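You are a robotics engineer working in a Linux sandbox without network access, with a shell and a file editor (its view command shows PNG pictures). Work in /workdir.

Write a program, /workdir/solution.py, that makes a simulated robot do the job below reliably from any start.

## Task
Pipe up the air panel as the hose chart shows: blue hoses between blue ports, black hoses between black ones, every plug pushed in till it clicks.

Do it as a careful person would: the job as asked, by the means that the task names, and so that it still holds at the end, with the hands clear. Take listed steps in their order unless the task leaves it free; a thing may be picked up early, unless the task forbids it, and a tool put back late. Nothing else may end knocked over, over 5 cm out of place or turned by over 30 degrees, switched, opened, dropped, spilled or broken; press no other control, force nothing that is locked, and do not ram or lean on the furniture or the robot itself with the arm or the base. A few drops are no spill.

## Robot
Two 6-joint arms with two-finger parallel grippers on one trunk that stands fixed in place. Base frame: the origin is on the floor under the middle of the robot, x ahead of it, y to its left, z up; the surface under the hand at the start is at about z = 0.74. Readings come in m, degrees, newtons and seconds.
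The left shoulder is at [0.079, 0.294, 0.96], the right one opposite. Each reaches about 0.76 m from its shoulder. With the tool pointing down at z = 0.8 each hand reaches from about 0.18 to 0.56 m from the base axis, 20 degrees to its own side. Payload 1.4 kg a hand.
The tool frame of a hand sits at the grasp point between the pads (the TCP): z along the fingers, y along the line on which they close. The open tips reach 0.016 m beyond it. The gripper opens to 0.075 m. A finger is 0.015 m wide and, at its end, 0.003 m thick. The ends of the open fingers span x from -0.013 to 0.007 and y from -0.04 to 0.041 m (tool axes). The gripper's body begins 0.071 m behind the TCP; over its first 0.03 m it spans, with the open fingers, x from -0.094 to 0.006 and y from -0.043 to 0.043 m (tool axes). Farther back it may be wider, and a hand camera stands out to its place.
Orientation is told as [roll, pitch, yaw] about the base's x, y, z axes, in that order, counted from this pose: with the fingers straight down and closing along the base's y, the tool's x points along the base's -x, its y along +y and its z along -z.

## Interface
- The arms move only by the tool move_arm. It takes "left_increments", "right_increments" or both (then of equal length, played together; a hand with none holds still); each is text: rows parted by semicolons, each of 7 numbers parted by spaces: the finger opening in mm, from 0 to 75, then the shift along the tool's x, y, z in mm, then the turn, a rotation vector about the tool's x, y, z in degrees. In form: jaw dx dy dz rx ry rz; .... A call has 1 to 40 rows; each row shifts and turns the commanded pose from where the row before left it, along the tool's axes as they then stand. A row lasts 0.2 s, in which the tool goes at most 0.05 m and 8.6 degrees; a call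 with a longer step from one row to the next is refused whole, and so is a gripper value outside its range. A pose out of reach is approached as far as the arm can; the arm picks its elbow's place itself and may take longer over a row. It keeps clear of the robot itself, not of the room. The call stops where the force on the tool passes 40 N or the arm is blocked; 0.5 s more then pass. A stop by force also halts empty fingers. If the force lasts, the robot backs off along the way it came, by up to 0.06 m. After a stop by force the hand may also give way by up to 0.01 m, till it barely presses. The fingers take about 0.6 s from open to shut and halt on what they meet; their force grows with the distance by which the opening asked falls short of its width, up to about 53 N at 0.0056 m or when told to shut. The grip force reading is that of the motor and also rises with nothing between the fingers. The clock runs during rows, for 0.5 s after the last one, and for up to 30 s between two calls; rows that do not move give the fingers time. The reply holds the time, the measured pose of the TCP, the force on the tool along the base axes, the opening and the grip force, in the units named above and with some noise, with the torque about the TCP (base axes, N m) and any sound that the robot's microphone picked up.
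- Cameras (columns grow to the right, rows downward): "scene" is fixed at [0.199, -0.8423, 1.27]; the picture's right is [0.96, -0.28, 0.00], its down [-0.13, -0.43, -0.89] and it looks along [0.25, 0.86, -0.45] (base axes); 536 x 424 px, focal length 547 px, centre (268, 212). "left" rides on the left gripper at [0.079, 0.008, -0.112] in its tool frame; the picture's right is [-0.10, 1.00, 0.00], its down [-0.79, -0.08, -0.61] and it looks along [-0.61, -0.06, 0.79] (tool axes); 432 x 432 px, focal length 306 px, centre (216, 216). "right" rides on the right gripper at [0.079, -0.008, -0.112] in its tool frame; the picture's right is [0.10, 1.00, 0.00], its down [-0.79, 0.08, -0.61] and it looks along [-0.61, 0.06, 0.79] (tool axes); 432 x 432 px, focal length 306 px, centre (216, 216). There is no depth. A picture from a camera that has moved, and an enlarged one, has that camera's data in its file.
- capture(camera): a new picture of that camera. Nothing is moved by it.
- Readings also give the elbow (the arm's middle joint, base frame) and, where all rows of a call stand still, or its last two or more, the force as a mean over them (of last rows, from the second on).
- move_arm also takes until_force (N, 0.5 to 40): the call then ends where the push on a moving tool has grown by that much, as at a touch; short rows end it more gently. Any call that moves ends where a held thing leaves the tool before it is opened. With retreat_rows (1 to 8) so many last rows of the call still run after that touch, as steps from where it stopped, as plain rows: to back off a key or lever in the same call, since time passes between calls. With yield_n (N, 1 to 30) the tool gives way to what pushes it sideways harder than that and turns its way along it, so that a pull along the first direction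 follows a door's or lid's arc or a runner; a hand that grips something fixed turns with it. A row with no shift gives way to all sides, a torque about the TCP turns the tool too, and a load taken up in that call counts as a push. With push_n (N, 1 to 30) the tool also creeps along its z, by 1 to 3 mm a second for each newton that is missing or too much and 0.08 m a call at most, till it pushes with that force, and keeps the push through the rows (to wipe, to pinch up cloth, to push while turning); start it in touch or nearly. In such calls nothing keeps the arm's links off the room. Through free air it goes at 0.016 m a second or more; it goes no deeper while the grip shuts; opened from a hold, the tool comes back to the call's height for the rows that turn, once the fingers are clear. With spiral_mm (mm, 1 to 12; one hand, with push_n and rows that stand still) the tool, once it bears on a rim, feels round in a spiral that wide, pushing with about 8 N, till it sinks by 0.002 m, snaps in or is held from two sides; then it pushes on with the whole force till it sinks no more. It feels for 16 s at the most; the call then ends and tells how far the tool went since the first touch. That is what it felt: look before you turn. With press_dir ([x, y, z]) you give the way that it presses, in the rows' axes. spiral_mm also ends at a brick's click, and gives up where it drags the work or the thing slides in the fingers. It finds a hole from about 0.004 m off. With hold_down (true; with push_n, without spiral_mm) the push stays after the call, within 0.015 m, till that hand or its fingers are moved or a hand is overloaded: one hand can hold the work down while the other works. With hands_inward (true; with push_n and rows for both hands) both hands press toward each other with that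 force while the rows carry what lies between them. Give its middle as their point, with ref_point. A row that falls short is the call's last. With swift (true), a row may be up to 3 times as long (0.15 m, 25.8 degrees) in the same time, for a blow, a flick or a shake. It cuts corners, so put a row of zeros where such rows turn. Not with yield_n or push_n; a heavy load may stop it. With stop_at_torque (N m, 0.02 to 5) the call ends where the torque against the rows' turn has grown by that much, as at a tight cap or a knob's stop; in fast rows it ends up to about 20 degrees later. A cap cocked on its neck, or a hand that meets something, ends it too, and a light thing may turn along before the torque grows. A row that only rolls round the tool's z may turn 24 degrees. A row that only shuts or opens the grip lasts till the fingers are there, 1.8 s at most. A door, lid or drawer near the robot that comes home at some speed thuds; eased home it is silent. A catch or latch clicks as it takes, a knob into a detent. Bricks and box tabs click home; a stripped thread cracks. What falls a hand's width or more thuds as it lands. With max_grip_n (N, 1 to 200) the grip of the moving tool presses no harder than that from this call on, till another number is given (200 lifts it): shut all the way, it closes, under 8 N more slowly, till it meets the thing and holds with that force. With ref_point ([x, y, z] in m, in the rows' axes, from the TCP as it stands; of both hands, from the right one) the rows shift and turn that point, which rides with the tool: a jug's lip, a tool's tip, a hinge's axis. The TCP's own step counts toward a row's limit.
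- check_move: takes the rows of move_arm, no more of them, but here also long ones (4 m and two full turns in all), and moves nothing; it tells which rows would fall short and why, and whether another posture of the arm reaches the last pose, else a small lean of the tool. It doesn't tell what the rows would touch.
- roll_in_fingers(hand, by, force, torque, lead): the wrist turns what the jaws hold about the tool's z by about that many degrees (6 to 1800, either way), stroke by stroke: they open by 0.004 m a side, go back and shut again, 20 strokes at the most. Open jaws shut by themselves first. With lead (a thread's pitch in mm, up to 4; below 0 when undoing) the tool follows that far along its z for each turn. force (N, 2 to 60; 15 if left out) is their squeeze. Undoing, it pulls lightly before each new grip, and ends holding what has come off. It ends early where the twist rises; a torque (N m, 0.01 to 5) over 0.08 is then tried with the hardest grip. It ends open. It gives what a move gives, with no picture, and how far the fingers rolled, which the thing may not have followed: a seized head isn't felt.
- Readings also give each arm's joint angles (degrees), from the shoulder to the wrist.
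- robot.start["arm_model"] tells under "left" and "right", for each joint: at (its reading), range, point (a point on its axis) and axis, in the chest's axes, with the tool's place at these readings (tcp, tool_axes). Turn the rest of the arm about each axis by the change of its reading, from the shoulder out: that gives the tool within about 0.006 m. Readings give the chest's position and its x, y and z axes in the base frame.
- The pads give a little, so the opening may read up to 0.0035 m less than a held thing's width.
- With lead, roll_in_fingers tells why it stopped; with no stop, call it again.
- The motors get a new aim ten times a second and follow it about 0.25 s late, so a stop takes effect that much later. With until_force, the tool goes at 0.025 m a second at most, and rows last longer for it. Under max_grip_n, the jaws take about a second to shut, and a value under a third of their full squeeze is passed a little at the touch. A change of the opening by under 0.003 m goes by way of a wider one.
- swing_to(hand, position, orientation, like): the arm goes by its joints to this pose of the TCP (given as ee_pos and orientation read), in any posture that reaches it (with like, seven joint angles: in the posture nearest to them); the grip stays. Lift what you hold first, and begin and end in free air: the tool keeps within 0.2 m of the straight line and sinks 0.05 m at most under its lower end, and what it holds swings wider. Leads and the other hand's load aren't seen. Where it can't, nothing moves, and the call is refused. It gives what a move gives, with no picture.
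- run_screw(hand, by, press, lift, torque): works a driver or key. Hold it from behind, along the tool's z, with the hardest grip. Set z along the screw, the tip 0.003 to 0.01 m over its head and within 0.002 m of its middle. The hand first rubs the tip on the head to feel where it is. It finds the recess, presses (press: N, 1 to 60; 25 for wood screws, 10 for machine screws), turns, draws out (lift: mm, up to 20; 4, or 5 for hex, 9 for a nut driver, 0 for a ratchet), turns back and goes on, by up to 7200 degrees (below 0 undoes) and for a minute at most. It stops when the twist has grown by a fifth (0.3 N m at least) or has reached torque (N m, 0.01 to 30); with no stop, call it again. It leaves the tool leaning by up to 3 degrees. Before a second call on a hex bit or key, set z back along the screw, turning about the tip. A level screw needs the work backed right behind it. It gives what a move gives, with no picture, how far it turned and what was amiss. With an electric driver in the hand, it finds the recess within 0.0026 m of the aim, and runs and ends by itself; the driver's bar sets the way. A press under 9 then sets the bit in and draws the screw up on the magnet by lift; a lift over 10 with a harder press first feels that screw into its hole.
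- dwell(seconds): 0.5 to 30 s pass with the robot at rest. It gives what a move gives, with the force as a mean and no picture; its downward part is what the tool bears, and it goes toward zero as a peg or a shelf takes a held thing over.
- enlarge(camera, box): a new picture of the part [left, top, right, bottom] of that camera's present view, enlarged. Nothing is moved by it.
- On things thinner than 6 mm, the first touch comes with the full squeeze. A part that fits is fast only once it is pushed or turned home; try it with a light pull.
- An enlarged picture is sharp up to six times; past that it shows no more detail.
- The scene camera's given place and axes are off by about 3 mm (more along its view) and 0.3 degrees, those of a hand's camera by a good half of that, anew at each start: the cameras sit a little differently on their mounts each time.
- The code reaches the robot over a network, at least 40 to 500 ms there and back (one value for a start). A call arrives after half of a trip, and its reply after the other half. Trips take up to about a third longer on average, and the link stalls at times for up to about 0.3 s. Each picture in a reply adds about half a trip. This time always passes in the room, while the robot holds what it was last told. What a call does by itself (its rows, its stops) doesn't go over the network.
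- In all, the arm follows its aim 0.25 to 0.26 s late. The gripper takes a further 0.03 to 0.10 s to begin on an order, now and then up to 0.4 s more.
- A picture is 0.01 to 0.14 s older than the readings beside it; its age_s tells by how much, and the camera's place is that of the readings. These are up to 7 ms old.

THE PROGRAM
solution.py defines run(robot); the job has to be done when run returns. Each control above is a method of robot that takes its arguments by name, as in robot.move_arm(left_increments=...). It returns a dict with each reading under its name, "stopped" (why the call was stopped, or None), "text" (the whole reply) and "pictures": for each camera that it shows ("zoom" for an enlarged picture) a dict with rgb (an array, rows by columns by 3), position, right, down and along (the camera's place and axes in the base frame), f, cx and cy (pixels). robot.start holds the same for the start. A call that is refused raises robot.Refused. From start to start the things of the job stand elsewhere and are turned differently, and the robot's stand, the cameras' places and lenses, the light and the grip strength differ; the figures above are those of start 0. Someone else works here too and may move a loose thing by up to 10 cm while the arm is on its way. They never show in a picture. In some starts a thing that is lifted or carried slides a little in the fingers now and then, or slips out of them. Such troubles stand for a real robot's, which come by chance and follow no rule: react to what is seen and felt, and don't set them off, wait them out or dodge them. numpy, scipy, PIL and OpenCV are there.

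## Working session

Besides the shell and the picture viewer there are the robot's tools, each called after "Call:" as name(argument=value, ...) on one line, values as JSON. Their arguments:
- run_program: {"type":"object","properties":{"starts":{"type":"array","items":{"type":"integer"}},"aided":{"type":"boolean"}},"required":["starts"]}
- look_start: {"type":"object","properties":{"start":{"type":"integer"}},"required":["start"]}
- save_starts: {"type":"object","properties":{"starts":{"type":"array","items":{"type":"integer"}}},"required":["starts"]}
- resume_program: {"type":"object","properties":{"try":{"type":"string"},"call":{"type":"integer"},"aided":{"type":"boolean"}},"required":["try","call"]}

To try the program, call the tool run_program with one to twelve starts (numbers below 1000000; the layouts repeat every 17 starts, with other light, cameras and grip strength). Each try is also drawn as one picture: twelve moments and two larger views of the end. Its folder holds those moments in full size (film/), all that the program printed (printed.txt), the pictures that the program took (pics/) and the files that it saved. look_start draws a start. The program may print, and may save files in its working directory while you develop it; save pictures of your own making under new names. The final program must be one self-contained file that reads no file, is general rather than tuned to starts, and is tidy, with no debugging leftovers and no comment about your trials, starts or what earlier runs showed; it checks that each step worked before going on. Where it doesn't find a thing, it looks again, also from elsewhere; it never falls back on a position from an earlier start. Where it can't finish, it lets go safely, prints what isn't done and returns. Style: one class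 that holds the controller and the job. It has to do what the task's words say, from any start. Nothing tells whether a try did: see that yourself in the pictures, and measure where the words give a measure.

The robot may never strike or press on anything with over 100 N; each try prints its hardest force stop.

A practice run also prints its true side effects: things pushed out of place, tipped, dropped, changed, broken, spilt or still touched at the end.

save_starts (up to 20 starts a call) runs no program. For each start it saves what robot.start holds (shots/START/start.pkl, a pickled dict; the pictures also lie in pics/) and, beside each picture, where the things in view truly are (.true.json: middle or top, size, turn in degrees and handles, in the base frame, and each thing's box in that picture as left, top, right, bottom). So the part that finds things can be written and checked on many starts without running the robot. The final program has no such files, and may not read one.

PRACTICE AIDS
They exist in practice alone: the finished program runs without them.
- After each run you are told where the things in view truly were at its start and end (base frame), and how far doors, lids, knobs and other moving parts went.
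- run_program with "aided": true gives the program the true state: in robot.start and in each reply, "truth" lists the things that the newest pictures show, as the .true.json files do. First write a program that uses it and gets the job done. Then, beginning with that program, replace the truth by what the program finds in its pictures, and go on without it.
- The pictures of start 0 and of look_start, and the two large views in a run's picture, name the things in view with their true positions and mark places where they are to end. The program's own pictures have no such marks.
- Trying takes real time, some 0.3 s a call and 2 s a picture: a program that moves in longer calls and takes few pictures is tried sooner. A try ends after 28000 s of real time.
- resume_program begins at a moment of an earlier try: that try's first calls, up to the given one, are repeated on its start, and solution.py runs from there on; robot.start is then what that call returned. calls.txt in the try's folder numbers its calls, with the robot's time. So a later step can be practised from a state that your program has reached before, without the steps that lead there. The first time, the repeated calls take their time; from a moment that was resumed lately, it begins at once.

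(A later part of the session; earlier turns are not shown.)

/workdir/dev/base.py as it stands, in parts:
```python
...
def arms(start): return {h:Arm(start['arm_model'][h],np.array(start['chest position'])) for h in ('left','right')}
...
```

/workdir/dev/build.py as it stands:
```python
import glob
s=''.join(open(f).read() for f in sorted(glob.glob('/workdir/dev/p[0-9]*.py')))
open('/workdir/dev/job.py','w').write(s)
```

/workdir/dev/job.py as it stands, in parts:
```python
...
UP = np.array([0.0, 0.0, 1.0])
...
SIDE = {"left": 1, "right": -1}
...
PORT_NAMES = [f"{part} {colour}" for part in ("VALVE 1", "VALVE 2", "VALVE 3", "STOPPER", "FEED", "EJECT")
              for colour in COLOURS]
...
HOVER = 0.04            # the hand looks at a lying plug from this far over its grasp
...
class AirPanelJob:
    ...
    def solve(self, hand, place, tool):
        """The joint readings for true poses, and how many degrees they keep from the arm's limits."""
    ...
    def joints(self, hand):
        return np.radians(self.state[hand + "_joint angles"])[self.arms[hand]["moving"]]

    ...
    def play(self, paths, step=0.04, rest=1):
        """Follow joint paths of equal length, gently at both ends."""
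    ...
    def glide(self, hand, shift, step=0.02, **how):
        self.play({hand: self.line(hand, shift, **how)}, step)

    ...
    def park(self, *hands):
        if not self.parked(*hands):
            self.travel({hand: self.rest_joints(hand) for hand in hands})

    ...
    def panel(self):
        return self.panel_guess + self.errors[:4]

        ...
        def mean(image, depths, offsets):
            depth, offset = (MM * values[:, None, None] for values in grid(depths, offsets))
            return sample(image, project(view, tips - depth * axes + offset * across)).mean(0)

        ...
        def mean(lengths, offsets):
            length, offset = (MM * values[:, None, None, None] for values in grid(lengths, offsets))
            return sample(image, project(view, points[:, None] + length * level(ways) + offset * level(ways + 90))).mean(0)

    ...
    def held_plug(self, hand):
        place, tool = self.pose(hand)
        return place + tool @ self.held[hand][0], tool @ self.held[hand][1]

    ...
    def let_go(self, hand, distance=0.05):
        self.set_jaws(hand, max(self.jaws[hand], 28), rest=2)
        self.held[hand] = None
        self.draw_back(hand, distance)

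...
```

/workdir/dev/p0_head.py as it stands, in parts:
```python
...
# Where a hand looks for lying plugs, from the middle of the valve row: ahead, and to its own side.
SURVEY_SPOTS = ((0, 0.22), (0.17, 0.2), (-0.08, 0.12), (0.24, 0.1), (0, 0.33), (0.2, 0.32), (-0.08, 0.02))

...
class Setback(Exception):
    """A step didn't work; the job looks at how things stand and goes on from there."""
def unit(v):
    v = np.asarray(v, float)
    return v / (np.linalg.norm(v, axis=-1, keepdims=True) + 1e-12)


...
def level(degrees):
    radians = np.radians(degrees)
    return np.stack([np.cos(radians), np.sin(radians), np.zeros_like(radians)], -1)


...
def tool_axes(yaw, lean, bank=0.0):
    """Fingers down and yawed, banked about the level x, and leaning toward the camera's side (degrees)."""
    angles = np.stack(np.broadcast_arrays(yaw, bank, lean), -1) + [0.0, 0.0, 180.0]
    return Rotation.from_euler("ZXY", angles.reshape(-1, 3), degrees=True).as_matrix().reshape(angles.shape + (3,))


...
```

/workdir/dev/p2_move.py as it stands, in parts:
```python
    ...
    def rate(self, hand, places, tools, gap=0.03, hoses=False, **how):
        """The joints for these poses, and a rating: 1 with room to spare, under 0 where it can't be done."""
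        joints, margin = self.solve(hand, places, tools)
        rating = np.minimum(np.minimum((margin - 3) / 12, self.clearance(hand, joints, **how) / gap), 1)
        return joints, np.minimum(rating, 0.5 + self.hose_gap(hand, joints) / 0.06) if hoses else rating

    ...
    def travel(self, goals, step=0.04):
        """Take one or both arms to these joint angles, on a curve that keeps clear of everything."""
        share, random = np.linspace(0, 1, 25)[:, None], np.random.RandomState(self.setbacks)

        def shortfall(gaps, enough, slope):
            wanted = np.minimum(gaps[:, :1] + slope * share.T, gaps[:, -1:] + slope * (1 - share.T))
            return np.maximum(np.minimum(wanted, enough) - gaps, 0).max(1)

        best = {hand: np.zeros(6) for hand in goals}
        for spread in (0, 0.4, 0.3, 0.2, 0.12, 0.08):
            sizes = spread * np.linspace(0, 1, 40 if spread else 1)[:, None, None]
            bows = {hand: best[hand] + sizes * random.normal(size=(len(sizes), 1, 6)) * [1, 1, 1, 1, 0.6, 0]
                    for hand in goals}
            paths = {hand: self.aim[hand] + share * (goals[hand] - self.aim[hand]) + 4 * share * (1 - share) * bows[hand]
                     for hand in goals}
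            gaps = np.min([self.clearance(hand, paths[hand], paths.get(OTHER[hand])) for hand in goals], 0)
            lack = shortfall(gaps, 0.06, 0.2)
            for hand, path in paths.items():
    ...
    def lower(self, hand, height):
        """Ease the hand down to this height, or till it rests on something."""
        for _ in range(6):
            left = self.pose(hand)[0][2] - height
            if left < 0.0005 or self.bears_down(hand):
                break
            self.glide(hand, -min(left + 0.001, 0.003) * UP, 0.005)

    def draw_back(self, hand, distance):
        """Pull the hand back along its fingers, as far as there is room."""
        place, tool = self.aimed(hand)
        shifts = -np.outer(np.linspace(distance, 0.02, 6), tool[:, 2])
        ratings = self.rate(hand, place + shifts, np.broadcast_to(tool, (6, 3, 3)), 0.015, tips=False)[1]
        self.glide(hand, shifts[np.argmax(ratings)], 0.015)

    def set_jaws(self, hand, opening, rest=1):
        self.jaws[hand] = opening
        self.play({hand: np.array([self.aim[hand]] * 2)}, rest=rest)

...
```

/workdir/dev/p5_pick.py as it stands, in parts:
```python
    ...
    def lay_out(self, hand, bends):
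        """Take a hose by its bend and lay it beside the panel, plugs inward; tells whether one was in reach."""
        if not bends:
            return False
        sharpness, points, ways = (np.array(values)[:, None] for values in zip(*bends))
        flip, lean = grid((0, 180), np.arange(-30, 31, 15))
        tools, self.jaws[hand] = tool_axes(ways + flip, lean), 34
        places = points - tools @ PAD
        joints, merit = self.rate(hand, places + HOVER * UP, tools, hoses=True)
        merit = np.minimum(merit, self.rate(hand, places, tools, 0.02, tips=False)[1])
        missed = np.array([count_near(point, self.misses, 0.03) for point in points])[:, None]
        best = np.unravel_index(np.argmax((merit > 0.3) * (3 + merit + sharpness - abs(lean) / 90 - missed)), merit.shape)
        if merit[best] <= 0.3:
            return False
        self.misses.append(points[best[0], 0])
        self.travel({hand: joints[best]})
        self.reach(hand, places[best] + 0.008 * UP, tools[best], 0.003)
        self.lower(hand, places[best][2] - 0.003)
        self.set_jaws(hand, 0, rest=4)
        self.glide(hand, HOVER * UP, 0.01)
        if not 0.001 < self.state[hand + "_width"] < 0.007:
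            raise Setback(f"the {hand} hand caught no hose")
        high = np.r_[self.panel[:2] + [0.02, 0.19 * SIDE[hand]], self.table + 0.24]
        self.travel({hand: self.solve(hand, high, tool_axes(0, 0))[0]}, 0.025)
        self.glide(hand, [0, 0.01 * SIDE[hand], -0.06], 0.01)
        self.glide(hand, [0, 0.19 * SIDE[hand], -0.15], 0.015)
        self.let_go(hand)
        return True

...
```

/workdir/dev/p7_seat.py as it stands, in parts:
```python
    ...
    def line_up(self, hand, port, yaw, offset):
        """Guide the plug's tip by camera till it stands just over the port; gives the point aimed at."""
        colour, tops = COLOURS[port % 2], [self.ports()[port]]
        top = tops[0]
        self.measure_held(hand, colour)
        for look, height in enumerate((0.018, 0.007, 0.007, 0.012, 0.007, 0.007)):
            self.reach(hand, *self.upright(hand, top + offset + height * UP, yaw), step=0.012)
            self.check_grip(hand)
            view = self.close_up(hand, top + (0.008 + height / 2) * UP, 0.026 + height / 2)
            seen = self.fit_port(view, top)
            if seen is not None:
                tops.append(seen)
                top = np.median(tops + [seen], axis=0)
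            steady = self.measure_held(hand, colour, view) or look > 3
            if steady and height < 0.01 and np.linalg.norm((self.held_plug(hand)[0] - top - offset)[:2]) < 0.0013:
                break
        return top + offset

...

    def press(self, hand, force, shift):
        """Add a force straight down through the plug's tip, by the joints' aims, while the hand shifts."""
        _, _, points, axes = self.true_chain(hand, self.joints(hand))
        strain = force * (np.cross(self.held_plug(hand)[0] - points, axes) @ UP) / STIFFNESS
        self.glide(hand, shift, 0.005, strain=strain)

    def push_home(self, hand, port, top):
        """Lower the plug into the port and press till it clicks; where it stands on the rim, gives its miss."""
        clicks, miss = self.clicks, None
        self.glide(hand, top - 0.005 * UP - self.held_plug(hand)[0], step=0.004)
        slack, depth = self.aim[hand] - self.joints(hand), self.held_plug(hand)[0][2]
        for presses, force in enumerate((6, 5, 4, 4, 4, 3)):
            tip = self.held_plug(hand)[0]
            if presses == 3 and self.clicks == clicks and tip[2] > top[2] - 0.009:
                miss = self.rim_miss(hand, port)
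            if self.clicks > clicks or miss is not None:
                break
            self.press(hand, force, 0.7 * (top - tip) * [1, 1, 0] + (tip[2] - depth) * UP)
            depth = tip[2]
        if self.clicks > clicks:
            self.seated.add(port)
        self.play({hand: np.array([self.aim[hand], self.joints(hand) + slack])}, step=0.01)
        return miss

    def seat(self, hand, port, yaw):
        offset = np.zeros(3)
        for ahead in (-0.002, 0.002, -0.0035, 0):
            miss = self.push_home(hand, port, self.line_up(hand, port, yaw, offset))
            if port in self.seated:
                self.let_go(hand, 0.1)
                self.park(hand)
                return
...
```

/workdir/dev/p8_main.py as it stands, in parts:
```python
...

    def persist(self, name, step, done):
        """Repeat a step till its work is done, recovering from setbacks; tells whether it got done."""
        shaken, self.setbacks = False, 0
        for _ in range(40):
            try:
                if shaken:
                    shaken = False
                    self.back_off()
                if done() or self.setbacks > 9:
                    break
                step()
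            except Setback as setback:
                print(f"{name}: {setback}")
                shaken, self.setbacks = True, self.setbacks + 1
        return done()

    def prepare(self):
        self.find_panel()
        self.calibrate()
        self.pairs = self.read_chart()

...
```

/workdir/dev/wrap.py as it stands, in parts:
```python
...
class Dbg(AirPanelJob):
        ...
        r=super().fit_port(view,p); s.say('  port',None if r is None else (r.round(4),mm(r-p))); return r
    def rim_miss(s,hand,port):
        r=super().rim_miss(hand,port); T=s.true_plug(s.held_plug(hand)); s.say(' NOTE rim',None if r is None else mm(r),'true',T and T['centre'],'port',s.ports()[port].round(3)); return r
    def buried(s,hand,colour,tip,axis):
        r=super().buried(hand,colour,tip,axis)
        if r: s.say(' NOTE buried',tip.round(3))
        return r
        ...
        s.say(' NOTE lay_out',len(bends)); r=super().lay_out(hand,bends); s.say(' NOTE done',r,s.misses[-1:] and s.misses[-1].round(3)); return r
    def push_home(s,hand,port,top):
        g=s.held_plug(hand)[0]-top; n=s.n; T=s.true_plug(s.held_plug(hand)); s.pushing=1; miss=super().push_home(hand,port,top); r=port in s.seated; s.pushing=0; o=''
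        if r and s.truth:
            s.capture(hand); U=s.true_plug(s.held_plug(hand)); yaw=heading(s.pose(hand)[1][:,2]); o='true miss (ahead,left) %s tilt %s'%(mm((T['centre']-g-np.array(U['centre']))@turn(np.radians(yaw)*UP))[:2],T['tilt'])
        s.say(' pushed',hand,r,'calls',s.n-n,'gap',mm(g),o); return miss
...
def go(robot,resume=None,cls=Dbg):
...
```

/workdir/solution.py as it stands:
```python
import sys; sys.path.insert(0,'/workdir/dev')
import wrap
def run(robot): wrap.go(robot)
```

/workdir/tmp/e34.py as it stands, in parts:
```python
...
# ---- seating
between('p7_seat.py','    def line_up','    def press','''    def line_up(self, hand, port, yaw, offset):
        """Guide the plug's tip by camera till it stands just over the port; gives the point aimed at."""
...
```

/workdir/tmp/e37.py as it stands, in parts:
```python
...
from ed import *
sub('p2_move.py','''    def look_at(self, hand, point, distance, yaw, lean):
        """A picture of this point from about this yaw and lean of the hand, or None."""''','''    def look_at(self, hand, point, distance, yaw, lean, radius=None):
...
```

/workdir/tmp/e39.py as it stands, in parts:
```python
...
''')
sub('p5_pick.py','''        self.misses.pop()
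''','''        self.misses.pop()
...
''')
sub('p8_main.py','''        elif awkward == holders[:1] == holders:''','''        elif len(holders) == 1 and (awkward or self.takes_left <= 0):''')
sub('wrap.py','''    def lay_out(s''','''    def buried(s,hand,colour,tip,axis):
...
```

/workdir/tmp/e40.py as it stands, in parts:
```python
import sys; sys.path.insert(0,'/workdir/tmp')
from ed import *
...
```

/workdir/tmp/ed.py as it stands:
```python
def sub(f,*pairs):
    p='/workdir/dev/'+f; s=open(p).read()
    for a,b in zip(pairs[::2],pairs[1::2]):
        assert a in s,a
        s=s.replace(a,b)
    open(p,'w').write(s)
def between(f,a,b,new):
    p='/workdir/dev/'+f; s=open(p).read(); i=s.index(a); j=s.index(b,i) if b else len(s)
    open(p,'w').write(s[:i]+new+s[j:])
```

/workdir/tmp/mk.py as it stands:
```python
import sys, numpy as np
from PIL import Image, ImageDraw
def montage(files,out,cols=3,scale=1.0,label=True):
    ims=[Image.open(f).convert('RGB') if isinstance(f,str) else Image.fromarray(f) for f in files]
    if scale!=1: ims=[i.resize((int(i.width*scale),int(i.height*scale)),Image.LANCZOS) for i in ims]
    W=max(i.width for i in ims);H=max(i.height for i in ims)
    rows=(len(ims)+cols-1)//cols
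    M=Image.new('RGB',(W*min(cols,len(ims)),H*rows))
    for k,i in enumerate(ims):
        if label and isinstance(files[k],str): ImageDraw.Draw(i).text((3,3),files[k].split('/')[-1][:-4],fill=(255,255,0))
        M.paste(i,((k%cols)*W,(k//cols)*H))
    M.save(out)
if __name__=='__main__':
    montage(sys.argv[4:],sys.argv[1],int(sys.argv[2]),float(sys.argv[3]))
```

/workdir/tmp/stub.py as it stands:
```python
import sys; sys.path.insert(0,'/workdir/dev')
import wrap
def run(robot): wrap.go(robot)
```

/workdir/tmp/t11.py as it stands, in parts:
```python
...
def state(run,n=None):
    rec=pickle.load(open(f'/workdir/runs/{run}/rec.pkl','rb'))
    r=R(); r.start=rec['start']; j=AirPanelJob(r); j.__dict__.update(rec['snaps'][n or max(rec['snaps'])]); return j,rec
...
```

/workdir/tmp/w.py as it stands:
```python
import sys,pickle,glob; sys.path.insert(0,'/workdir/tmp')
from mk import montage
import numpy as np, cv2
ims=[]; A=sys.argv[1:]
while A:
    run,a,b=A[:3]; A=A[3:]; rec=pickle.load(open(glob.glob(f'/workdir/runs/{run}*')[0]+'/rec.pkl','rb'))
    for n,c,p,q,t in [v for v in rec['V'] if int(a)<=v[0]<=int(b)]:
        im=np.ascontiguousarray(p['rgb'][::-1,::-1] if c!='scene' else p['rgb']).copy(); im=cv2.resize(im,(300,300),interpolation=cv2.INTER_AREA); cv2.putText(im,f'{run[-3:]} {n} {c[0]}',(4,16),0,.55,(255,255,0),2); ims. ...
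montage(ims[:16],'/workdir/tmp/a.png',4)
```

```bash
cd /workdir; cat > tmp/e41.py <<'EOF'
import sys; sys.path.insert(0,'/workdir/tmp')
from ed import *
sub('p7_seat.py','''                tops.append(seen)
                top = np.median(tops + [seen], axis=0)
''','''                # A look tells the port's direction well but its distance poorly, so that is averaged.
                tops.append(seen)
                ray = unit(seen - view["position"])
                top = seen + ray * (ray @ (np.mean(tops, axis=0) - seen))
''')
between('p7_seat.py','    def rim_miss(','    def press(','')
between('p7_seat.py','    def push_home(',None,'''    def push_home(self, hand, port, top):
        """Lower the plug into the port and press harder and harder till it clicks."""
        clicks = self.clicks
        self.glide(hand, top - 0.005 * UP - self.held_plug(hand)[0], step=0.004)
        slack, depth = self.aim[hand] - self.joints(hand), self.held_plug(hand)[0][2]
        for force in (6, 5, 4, 4, 4, 3):
            if self.clicks > clicks:
                break
            tip = self.held_plug(hand)[0]
            self.press(hand, force, 0.7 * (top - tip) * [1, 1, 0] + (tip[2] - depth) * UP)
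            depth = tip[2]
        if self.clicks > clicks:
            self.seated.add(port)
        self.play({hand: np.array([self.aim[hand], self.joints(hand) + slack])}, step=0.01)

    def seat(self, hand, port, yaw):
        for ahead in (0, -0.002, 0.0015, -0.004):
            self.push_home(hand, port, self.line_up(hand, port, yaw, ahead * level(yaw)))
            if port in self.seated:
                self.let_go(hand, 0.1)
                self.park(hand)
                return
            self.glide(hand, 0.02 * UP, 0.005)
        raise Setback(f"the plug doesn't click into {PORT_NAMES[port]}")
''')
between('wrap.py','    def rim_miss(','    def buried(','')
EOF
python3 tmp/e41.py; python3 dev/build.py; grep -n "STEP" runs/027_start175/log.txt | tail -2;  grep -n "STEP" runs/027_start176/log.txt | tail -1
cat > tmp/res.sh <<'EOF'
#!/bin/bash
printf "import sys; sys.path.insert(0,'/workdir/dev')\nimport wrap\ndef run(robot): wrap.go(robot,('$1',$2))\n" > /workdir/solution.py
EOF
chmod +x tmp/res.sh; tmp/res.sh 027_start175 $(grep STEP runs/027_start175/log.txt | tail -1 | sed 's/#//; s/ .*//'); cat solution.py
```

```text
155:#394 t766 STEP (4, 6) held [] seated [0, 1, 2, 3, 5, 7, 8, 9, 10, 11]
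172:    s.snaps[s.n]=s.snapshot(); s.say('STEP',pair,'held',[h for h in HANDS if s.held[h]],'seated',sorted(s.seated)); return super().step(pair)
181:    s.snaps[s.n]=s.snapshot(); s.say('STEP',pair,'held',[h for h in HANDS if s.held[h]],'seated',sorted(s.seated)); return super().step(pair)
import sys; sys.path.insert(0,'/workdir/dev')
import wrap
def run(robot): wrap.go(robot,('027_start175',))
```

```bash
cd /workdir; tmp/res.sh 027_start175 394
```

```text
(no output)
```

Call:
resume_program(try="027_start175", call=394, aided=true)

```text
start 175: the program ran to its end; ended at 920 s after 87 calls; force stops 0; side effects: none; picture: runs/028_start175/film.png
truly, at the start (base frame, m): blue air hose middle [0.312, 0.273, 0.743]; blue hose plug middle [0.32, 0.162, 0.746], turned -169.0 degrees; blue hose plug middle [0.359, 0.172, 0.746], turned -167.0 degrees; black air hose middle [0.326, -0.268, 0.743]; black hose plug middle [0.308, -0.158, 0.746], turned 0.0 degrees; black hose plug middle [0.348, -0.159, 0.746], turned 3.0 degrees; blue air hose middle [0.418, 0.308, 0.743]; blue hose plug middle [0.434, 0.198, 0.746], turned -165.0 degrees; blue hose plug middle [0.472, 0.211, 0.746], turned -163.0 degrees; black air hose middle [0.466, -0.344, 0.743]; black hose plug middle [0.475, -0.233, 0.746], turned -13.0 degrees; black hose plug middle [0.514, -0.243, 0.746], turned -11.0 degrees; blue air hose middle [0.646, 0.188, 0.743]; blue hose plug middle [0.662, 0.078, 0.746], turned -166.0 degrees; blue hose plug middle [0.7, 0.091, 0.746], turned -164.0 degrees; black air hose middle [0.601, -0.344, 0.743]
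truly, at the end (base frame, m): blue air hose middle [0.466, -0.008, 0.823]; blue hose plug middle [0.53, -0.02, 0.807], turned 166.0 degrees; blue hose plug middle [0.449, 0.065, 0.807], turned 133.0 degrees; black air hose middle [0.488, 0.011, 0.861]; black hose plug middle [0.575, 0.086, 0.808], turned -47.0 degrees; black hose plug middle [0.45, -0.105, 0.807], turned 52.0 degrees; blue air hose middle [0.526, -0.06, 0.9]; blue hose plug middle [0.45, -0.003, 0.807], turned 168.0 degrees; blue hose plug middle [0.53, -0.125, 0.807], turned -148.0 degrees; black air hose middle [0.505, 0.009, 0.905]; black hose plug middle [0.45, 0.031, 0.807], turned -9.0 degrees; black hose plug middle [0.575, -0.02, 0.807], turned 38.0 degrees; blue air hose middle [0.436, 0.258, 0.744]; blue hose plug middle [0.542, 0.269, 0.747], turned -87.0 degrees; blue hose plug middle [0.488, 0.351, 0.748], turned 94.0 degrees; black air hose middle [0.54, -0.045, 0.893]
```

```bash
cd /workdir; cat runs/028*/log.txt | cut -c1-170 | grep -v " port (\|  held" | head -50
```

```text
#394 t766 STEP (4, 6) held [] seated [0, 1, 2, 3, 5, 7, 8, 9, 10, 11]
#406 t790  survey left 0.00 bends 134
#406 t790  NOTE lay_out 134
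STOPPER blue: the left hand caught no hose
#418 t816 STEP (4, 6) held [] seated [0, 1, 2, 3, 5, 7, 8, 9, 10, 11]
#430 t841  survey left 0.00 bends 146
#430 t841  NOTE lay_out 146
#442 t867 LAG 101 ['lay_out', 'lay_out', 'travel'] ('left', 'aim', array([ 16.,  60.,  14., 107.,  91.,  20.]), 'is', array([ 4., 54., 31., 87., 84., -6.]))
STOPPER blue: a move was out of reach
STOPPER blue: a pose is out of reach
STOPPER blue: a pose is out of reach
STOPPER blue: a pose is out of reach
STOPPER blue: a pose is out of reach
STOPPER blue: a pose is out of reach
STOPPER blue: a pose is out of reach
STOPPER blue: a pose is out of reach
STOPPER blue: a pose is out of reach
STOPPER blue: a pose is out of reach
STOPPER blue: a pose is out of reach
STOPPER blue: a pose is out of reach
STOPPER blue: a pose is out of reach
STOPPER blue: a pose is out of reach
STOPPER blue: a pose is out of reach
STOPPER blue: a pose is out of reach
STOPPER blue: a pose is out of reach
STOPPER blue: a pose is out of reach
STOPPER blue: a pose is out of reach
STOPPER blue: a pose is out of reach
STOPPER blue: a pose is out of reach
STOPPER blue: a pose is out of reach
STOPPER blue: a pose is out of reach
STOPPER blue: a pose is out of reach
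STOPPER blue: a pose is out of reach
STOPPER blue: a pose is out of reach
STOPPER blue: a pose is out of reach
STOPPER blue: a pose is out of reach
STOPPER blue: a pose is out of reach
STOPPER blue: a pose is out of reach
STOPPER blue: a pose is out of reach
STOPPER blue: a pose is out of reach
STOPPER blue: a pose is out of reach
STOPPER blue: a pose is out of reach
STOPPER blue: a pose is out of reach
STOPPER blue: a pose is out of reach
STOPPER blue: a pose is out of reach
STOPPER blue: a pose is out of reach
STOPPER blue: a pose is out of reach
Not piped up: VALVE 3 blue, STOPPER blue
#481 t920 END seated [0, 1, 2, 3, 5, 7, 8, 9, 10, 11]
```

```bash
cd /workdir; awk '$1>=407 && $1<=450' runs/028*/calls.log | grep -v capture | cut -c1-150; tail -c 900 runs/028*/full.log; ls runs/028*/film; python3 - <<'EOF'
import sys,glob; sys.path.insert(0,'/workdir/tmp')
from mk import montage
F=sorted(glob.glob('/workdir/runs/028*/film/*')); montage(F[:12],'/workdir/tmp/a.png',4,0.6)
EOF
```

```text
407 798.2 move_arm | l [0.614 0.255 0.796] lag [-0.2 -2.4  3.4] F [-7.1, 0.2, 2.1] w 33.5 
408 799.8 move_arm | l [0.615 0.257 0.761] lag [ 1.6 -2.3  4.2] F [-0.3, 0.5, 3.0] w 33.5 
409 800.9 move_arm | l [0.615 0.258 0.757] lag [ 1.4 -1.7  3.5] F [-5.8, 0.2, 3.0] w 33.5 
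410 802.0 move_arm | l [0.615 0.258 0.755] lag [ 1.4 -1.4  4.4] F [-3.9, 0.8, 2.7] w 33.5 
411 803.1 move_arm | l [0.615 0.258 0.754] lag [ 1.3 -2.2  6.4] F [-11.8, 0.1, 7.5] w 33.5 
412 804.2 move_arm | l [0.614 0.257 0.753] lag [ 0.9 -2.3  8.7] F [-13.4, 1.4, 12.7] w 33.5 
413 805.3 move_arm | l [0.614 0.258 0.753] lag [ 0.9 -2.  11.1] F [-4.0, 0.2, 15.2] w 33.5 
414 807.4 move_arm | l [0.617 0.257 0.753] lag [ 3.4 -2.7 11.4] F [0.0, -0.9, 14.1] w 1.8 
415 809.5 move_arm | l [0.613 0.258 0.782] lag [ 1.4 -2.7 -2.4] F [1.3, -0.6, -4.6] w 1.0 
416 811.1 move_arm | l [0.613 0.259 0.783] lag [ 0.7 -1.9 -1.6] F [10.6, -1.5, -3.0] w 28.2 
417 813.0 move_arm | l [0.592 0.253 0.826] lag [ 4.8 -1.3 -1. ] F [8.4, 0.2, -1.7] w 28.2 
418 816.5 move_arm | l [0.302 0.363 1.039] lag [ 2.2  3.  -0.7] F [2.6, -0.8, 1.7] w 28.2 
419 820.8 move_arm | l [0.443 0.224 0.887] lag [-1.9 -2.1 -0.5] F [-4.5, -0.6, 1.4] w 75.0 
421 823.5 move_arm | l [0.593 0.249 0.867] lag [-2.1 -2.9 -1.4] F [-11.9, -3.2, 0.7] w 75.0 
423 827.5 move_arm | l [0.366 0.192 0.853] lag [ 0.9 -3.3  0.5] F [2.1, 0.7, 0.1] w 75.0 
425 830.4 move_arm | l [0.448 0.336 0.891] lag [2.4 0.4 3.3] F [-7.6, -1.7, -1.2] w 75.0 
427 833.3 move_arm | l [0.592 0.382 0.851] lag [-3.1 -0.7 -1.6] F [-8.7, -6.8, 2.1] w 75.0 
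429 840.9 move_arm | l [ 0.293 -0.004  0.878] lag [-1.1  0.5  4.7] F [-1.2, 0.9, 1.3] w 75.0 
431 849.8 move_arm | l [0.606 0.224 0.799] lag [ 4.9 -2.8  5.9] F [-15.0, 0.2, 0.8] w 33.7 
432 851.3 move_arm | l [0.596 0.229 0.758] lag [-0.2 -1.1  3.3] F [-0.4, -0.1, 2.8] w 33.7 
433 852.4 move_arm | l [0.6   0.228 0.759] lag [-1.1  1.1  1. ] F [-11.7, 0.0, 1.9] w 33.7 
434 853.7 move_arm | l [0.6   0.227 0.757] lag [-0.1  0.4  2.3] F [1.0, -0.3, 2.4] w 33.7 
435 854.8 move_arm | l [0.6   0.226 0.755] lag [ 0.2 -0.4  3.4] F [-0.9, 0.5, 2.7] w 33.7 
436 855.9 move_arm | l [0.6   0.227 0.754] lag [0.2 0.2 5.5] F [-2.1, 0.6, 4.7] w 33.7 
437 857.0 move_arm | l [0.6   0.227 0.753] lag [0.2 0.4 7.7] F [-13.1, 0.3, 8.7] w 33.8 
438 858.1 move_arm | l [0.6   0.226 0.752] lag [-0.1 -1.  10. ] F [4.5, 1.7, 13.1] w 33.4 
439 859.2 move_arm | l [0.6   0.226 0.752] lag [-0.3 -0.8 12.2] F [-11.7, 2.3, 15.6] w 33.2 
440 861.1 move_arm | l [0.603 0.226 0.752] lag [ 2.7 -0.8 12.3] F [-10.3, 3.1, 14.6] w 1.7 
441 863.2 move_arm | l [0.601 0.226 0.78 ] lag [ 2.8 -1.8 -3.5] F [-1.4, 0.3, -2.3] w 1.6 
442 866.7 move_arm | l [0.52  0.246 0.951] lag [ 57.8  78.7 -26.9] F [11.0, 0.0, 1.7] w 1.6 
443 868.0 move_arm | l [0.52  0.247 0.956] lag [-0.5  0.1  4.5] F [-5.9, 0.4, -0.5] w 27.5 
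444 869.4 move_arm | l [0.52  0.247 0.956] lag [-0.5  0.1  4.5] F [-5.1, 0.4, -1.5] w 27.5 
445 870.7 move_arm | l [0.52  0.247 0.955] lag [-0.5  0.1  4.4] F [-4.7, -0.3, -0.3] w 27.5 
446 872.0 move_arm | l [0.52  0.247 0.955] lag [-0.5  0.1  4.4] F [-5.7, 0.7, -1.5] w 27.5 
447 873.3 move_arm | l [0.52  0.247 0.955] lag [-0.5  0.1  4.4] F [-3.9, 0.3, -0.8] w 27.5 
448 874.6 move_arm | l [0.52  0.247 0.955] lag [-0.5  0.1  4.3] F [-3.5, 0.7, -1.1] w 27.5 
449 875.9 move_arm | l [0.52  0.247 0.955] lag [-0.5  0.2  4.3] F [-4.4, 0.2, 0.2] w 27.5 
450 877.2 move_arm | l [0.52  0.247 0.955] lag [-0.5  0.2  4.3] F [-3.6, -0.3, -0.5] w 27.5 
t: 866.7
left_ee_pos: [0.5204, 0.2493, 0.9534]
left_orientation: [-5.6, -8.9, -10.9]
left_ft_force: [11.0, 0.0, 1.7]
left_torque: [-0.03, -0.07, -0.07]
left_width: 0.0016
left_grip_force: 53.1
left_joint angles: [4.5, 53.8, 0.0, 31.3, 86.7, 83.5, -6.3]
left_elbow: [0.2937, 0.2831, 1.1129]
left hand out of reach, approached as far as the arm can: row 12 (row 12: joint 4 at its end (1 is at the shoulder); short by 0.02 m and 5.0 degrees)
right_ee_pos: [0.3084, -0.3574, 1.0454]
right_orientation: [-2.4, -18.1, 5.6]
right_ft_force: [0.6, -0.7, -0.3]
right_torque: [0.02, -0.05, 0.04]
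right_width: 0.0272
right_grip_force: 0.1
right_joint angles: [-12.3, -9.2, 0.0, 97.6, 73.7, 86.8, -17.0]
right_elbow: [0.0415, -0.2951, 1.2196]
left joints allow a turn about the tool's z of: [110.0, -120.0]
chest position: [0.0001, 0.0001, 0.9601]
chest axes: [[1.0, 0.0, 0.0], [0.0, 1.0, 0.0], [0.0, 0.0, 1.0]]
00_0s.png
01_40s.png
02_70s.png
03_109s.png
04_165s.png
05_209s.png
06_299s.png
07_376s.png
08_525s.png
09_722s.png
10_802s.png
11_920s.png
```

View /workdir/tmp/a.png

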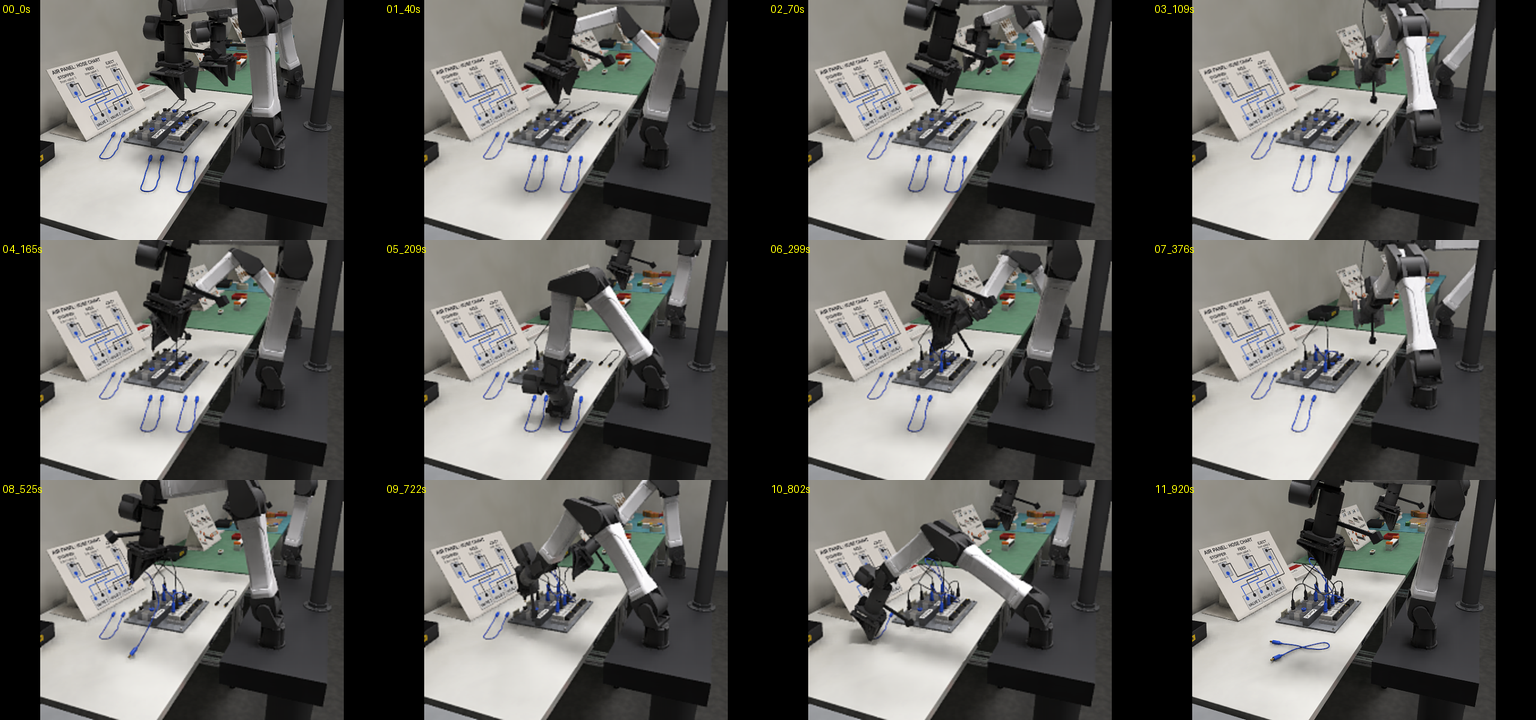

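```bash
cd /workdir; cat > tmp/e42.py <<'EOF'
import sys; sys.path.insert(0,'/workdir/tmp')
from ed import *
sub('p5_pick.py','''        self.lower(hand, places[best][2] - 0.003)
        self.set_jaws(hand, 0, rest=4)
        self.glide(hand, HOVER * UP, 0.01)
        if not 0.001 < self.state[hand + "_width"] < 0.007:
            raise Setback(f"the {hand} hand caught no hose")
        high = np.r_[self.panel[:2] + [0.02, 0.19 * SIDE[hand]], self.table + 0.24]
        self.travel({hand: self.solve(hand, high, tool_axes(0, 0))[0]}, 0.025)
''','''        self.lower(hand, places[best][2] - 0.001)
        self.set_jaws(hand, 0, rest=4)
        width = self.state[hand + "_width"]
        self.glide(hand, HOVER * UP, 0.01)
        if not 0.0007 < (width + self.state[hand + "_width"]) / 2 < 0.007:
            raise Setback(f"the {hand} hand caught no hose")
        high = np.r_[self.panel[:2] + [0.02, 0.2 * SIDE[hand]], self.table + 0.24]
        joints, merit = self.rate(hand, high, tool_axes(0, np.arange(0, -41, -5)))
        self.travel({hand: joints[merit.argmax()]}, 0.025)
''')
sub('p2_move.py','''        self.glide(hand, shifts[np.argmax(ratings)], 0.015)
''','''        if ratings.max() > -0.25:
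            self.glide(hand, shifts[np.argmax(ratings)], 0.015)
''')
sub('p2_move.py','''        best = {hand: np.zeros(6) for hand in goals}
''','''        for hand, goal in goals.items():
            low, high = self.arms[hand]["range"].T
            if np.any((goal < low) | (goal > high)):
                raise Setback("a pose is out of reach")
        best = {hand: np.zeros(6) for hand in goals}
''')
between('p8_main.py','    def persist(','    def prepare(','''    def persist(self, name, step, done):
        """Repeat a step till its work is done, recovering from setbacks; tells whether it got done."""
        self.setbacks, action = 0, step
        for _ in range(40):
            if action is step and done() or self.setbacks > 11:
                break
            try:
                action()
                action = step
            except Setback as setback:
                print(f"{name}: {setback}")
                self.setbacks += 1
                action = self.back_off if action is step else step
        return done()

''')
EOF
python3 tmp/e42.py; python3 dev/build.py
```

```text
(no output)
```

Call:
resume_program(try="027_start175", call=394, aided=true)

```text
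start 175: the program ran to its end; ended at 955 s after 89 calls; force stops 0; side effects: none; picture: runs/029_start175/film.png
truly, at the start (base frame, m): blue air hose middle [0.312, 0.273, 0.743]; blue hose plug middle [0.32, 0.162, 0.746], turned -169.0 degrees; blue hose plug middle [0.359, 0.172, 0.746], turned -167.0 degrees; black air hose middle [0.326, -0.268, 0.743]; black hose plug middle [0.308, -0.158, 0.746], turned 0.0 degrees; black hose plug middle [0.348, -0.159, 0.746], turned 3.0 degrees; blue air hose middle [0.418, 0.308, 0.743]; blue hose plug middle [0.434, 0.198, 0.746], turned -165.0 degrees; blue hose plug middle [0.472, 0.211, 0.746], turned -163.0 degrees; black air hose middle [0.466, -0.344, 0.743]; black hose plug middle [0.475, -0.233, 0.746], turned -13.0 degrees; black hose plug middle [0.514, -0.243, 0.746], turned -11.0 degrees; blue air hose middle [0.646, 0.188, 0.743]; blue hose plug middle [0.662, 0.078, 0.746], turned -166.0 degrees; blue hose plug middle [0.7, 0.091, 0.746], turned -164.0 degrees; black air hose middle [0.601, -0.344, 0.743]
truly, at the end (base frame, m): blue air hose middle [0.466, -0.008, 0.823]; blue hose plug middle [0.53, -0.02, 0.807], turned 166.0 degrees; blue hose plug middle [0.449, 0.065, 0.807], turned 133.0 degrees; black air hose middle [0.49, 0.011, 0.861]; black hose plug middle [0.575, 0.086, 0.808], turned -47.0 degrees; black hose plug middle [0.45, -0.105, 0.807], turned 52.0 degrees; blue air hose middle [0.529, -0.059, 0.897]; blue hose plug middle [0.45, -0.003, 0.807], turned 168.0 degrees; blue hose plug middle [0.53, -0.125, 0.807], turned -148.0 degrees; black air hose middle [0.505, 0.009, 0.905]; black hose plug middle [0.45, 0.031, 0.807], turned -9.0 degrees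; black hose plug middle [0.575, -0.02, 0.807], turned 38.0 degrees; blue air hose middle [0.469, 0.002, 0.892]; blue hose plug middle [0.45, -0.071, 0.807], turned -153.0 degrees; blue hose plug middle [0.53, 0.085, 0.808], turned 122.0 degrees; black air hose middle [0.543, -0.044, 0.891]
```

```bash
cd /workdir; cat runs/029*/log.txt | cut -c1-170 | grep -v " port (\|  held" | head -40; python3 tmp/w.py 029 394 460
```

```text
#394 t766 STEP (4, 6) held [] seated [0, 1, 2, 3, 5, 7, 8, 9, 10, 11]
#406 t790  survey left 0.00 bends 138
#406 t790  NOTE lay_out 138
#421 t827  NOTE done True [0.628 0.264 0.742]
#421 t827 STEP (4, 6) held [] seated [0, 1, 2, 3, 5, 7, 8, 9, 10, 11]
#425 t834  survey left 1.00 [ 0 38  0] c [0.475 0.185 0.747] err [-2.9 -5.2 -0.2] tilt 90/90 head -88 crowd 0.0 bends 8
#437 t849  grip left c [0.475 0.187 0.745] err [-5.9 -3.6 -0.7] tilt 90/89 w 0.0114
#439 t851 STEP (4, 6) held ['left'] seated [0, 1, 2, 3, 5, 7, 8, 9, 10, 11]
#439 t851  meeting [0.405 0.206 0.9  ] holder [0.405 0.251 1.263] yaw -0 bend 81
#445 t878   hanging c [0.402 0.186 0.902] err [ 0.  -1.7  1.3] tilt 1/2 moved [ -2.7 -19.4   6.1]
#448 t893   hanging c [0.398 0.189 0.902] err [-0.7 -2.   2.2] tilt 1/1 moved [-4.   2.9 -0.1]
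#451 t897   hanging c [0.403 0.184 0.902] err [ 1.9 -3.7  2.2] tilt 1/2 moved [ 4.7 -4.9 -0. ]
#452 t899  grip right c [0.403 0.184 0.902] err [ 4.9 -9.7  2.2] tilt 1/2 w 0.0117
#453 t899 STEP (4, 6) held ['left', 'right'] seated [0, 1, 2, 3, 5, 7, 8, 9, 10, 11]
#455 t912  at ports {'left': 6, 'right': 4} {'left': -47, 'right': 5}
#463 t921   !! move_arm None snap
#465 t923  pushed left True calls 5 gap [ 0.1 -0.1  6.2] true miss (ahead,left) [-0.8 -0.7] tilt 2
#478 t943   !! move_arm None snap
#480 t945  pushed right True calls 6 gap [ 0.7 -0.4  7.1] true miss (ahead,left) [0.3 0.3] tilt 1
All twelve plugs have clicked in.
#483 t955 END seated [0, 1, 2, 3, 4, 5, 6, 7, 8, 9, 10, 11]
```

View /workdir/tmp/a.png

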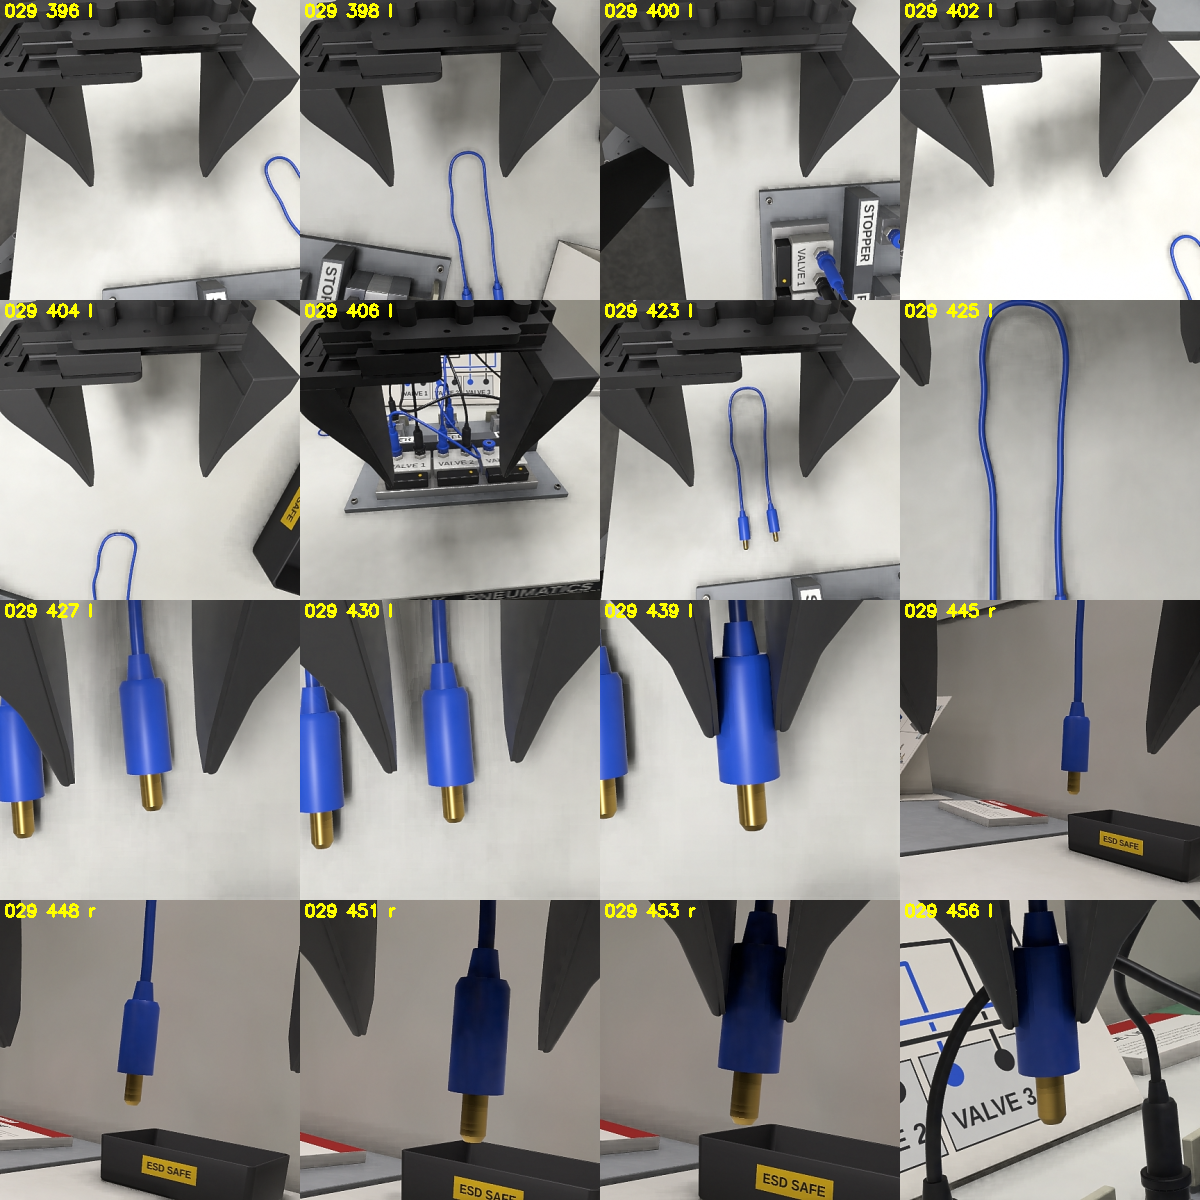

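```bash
cd /workdir; sed -i 's/(0.24, 0.1), (0, 0.33)/(0.19, 0.13), (0, 0.33)/' dev/p0_head.py; python3 dev/build.py; cp tmp/stub.py solution.py
```

```text
(no output)
```

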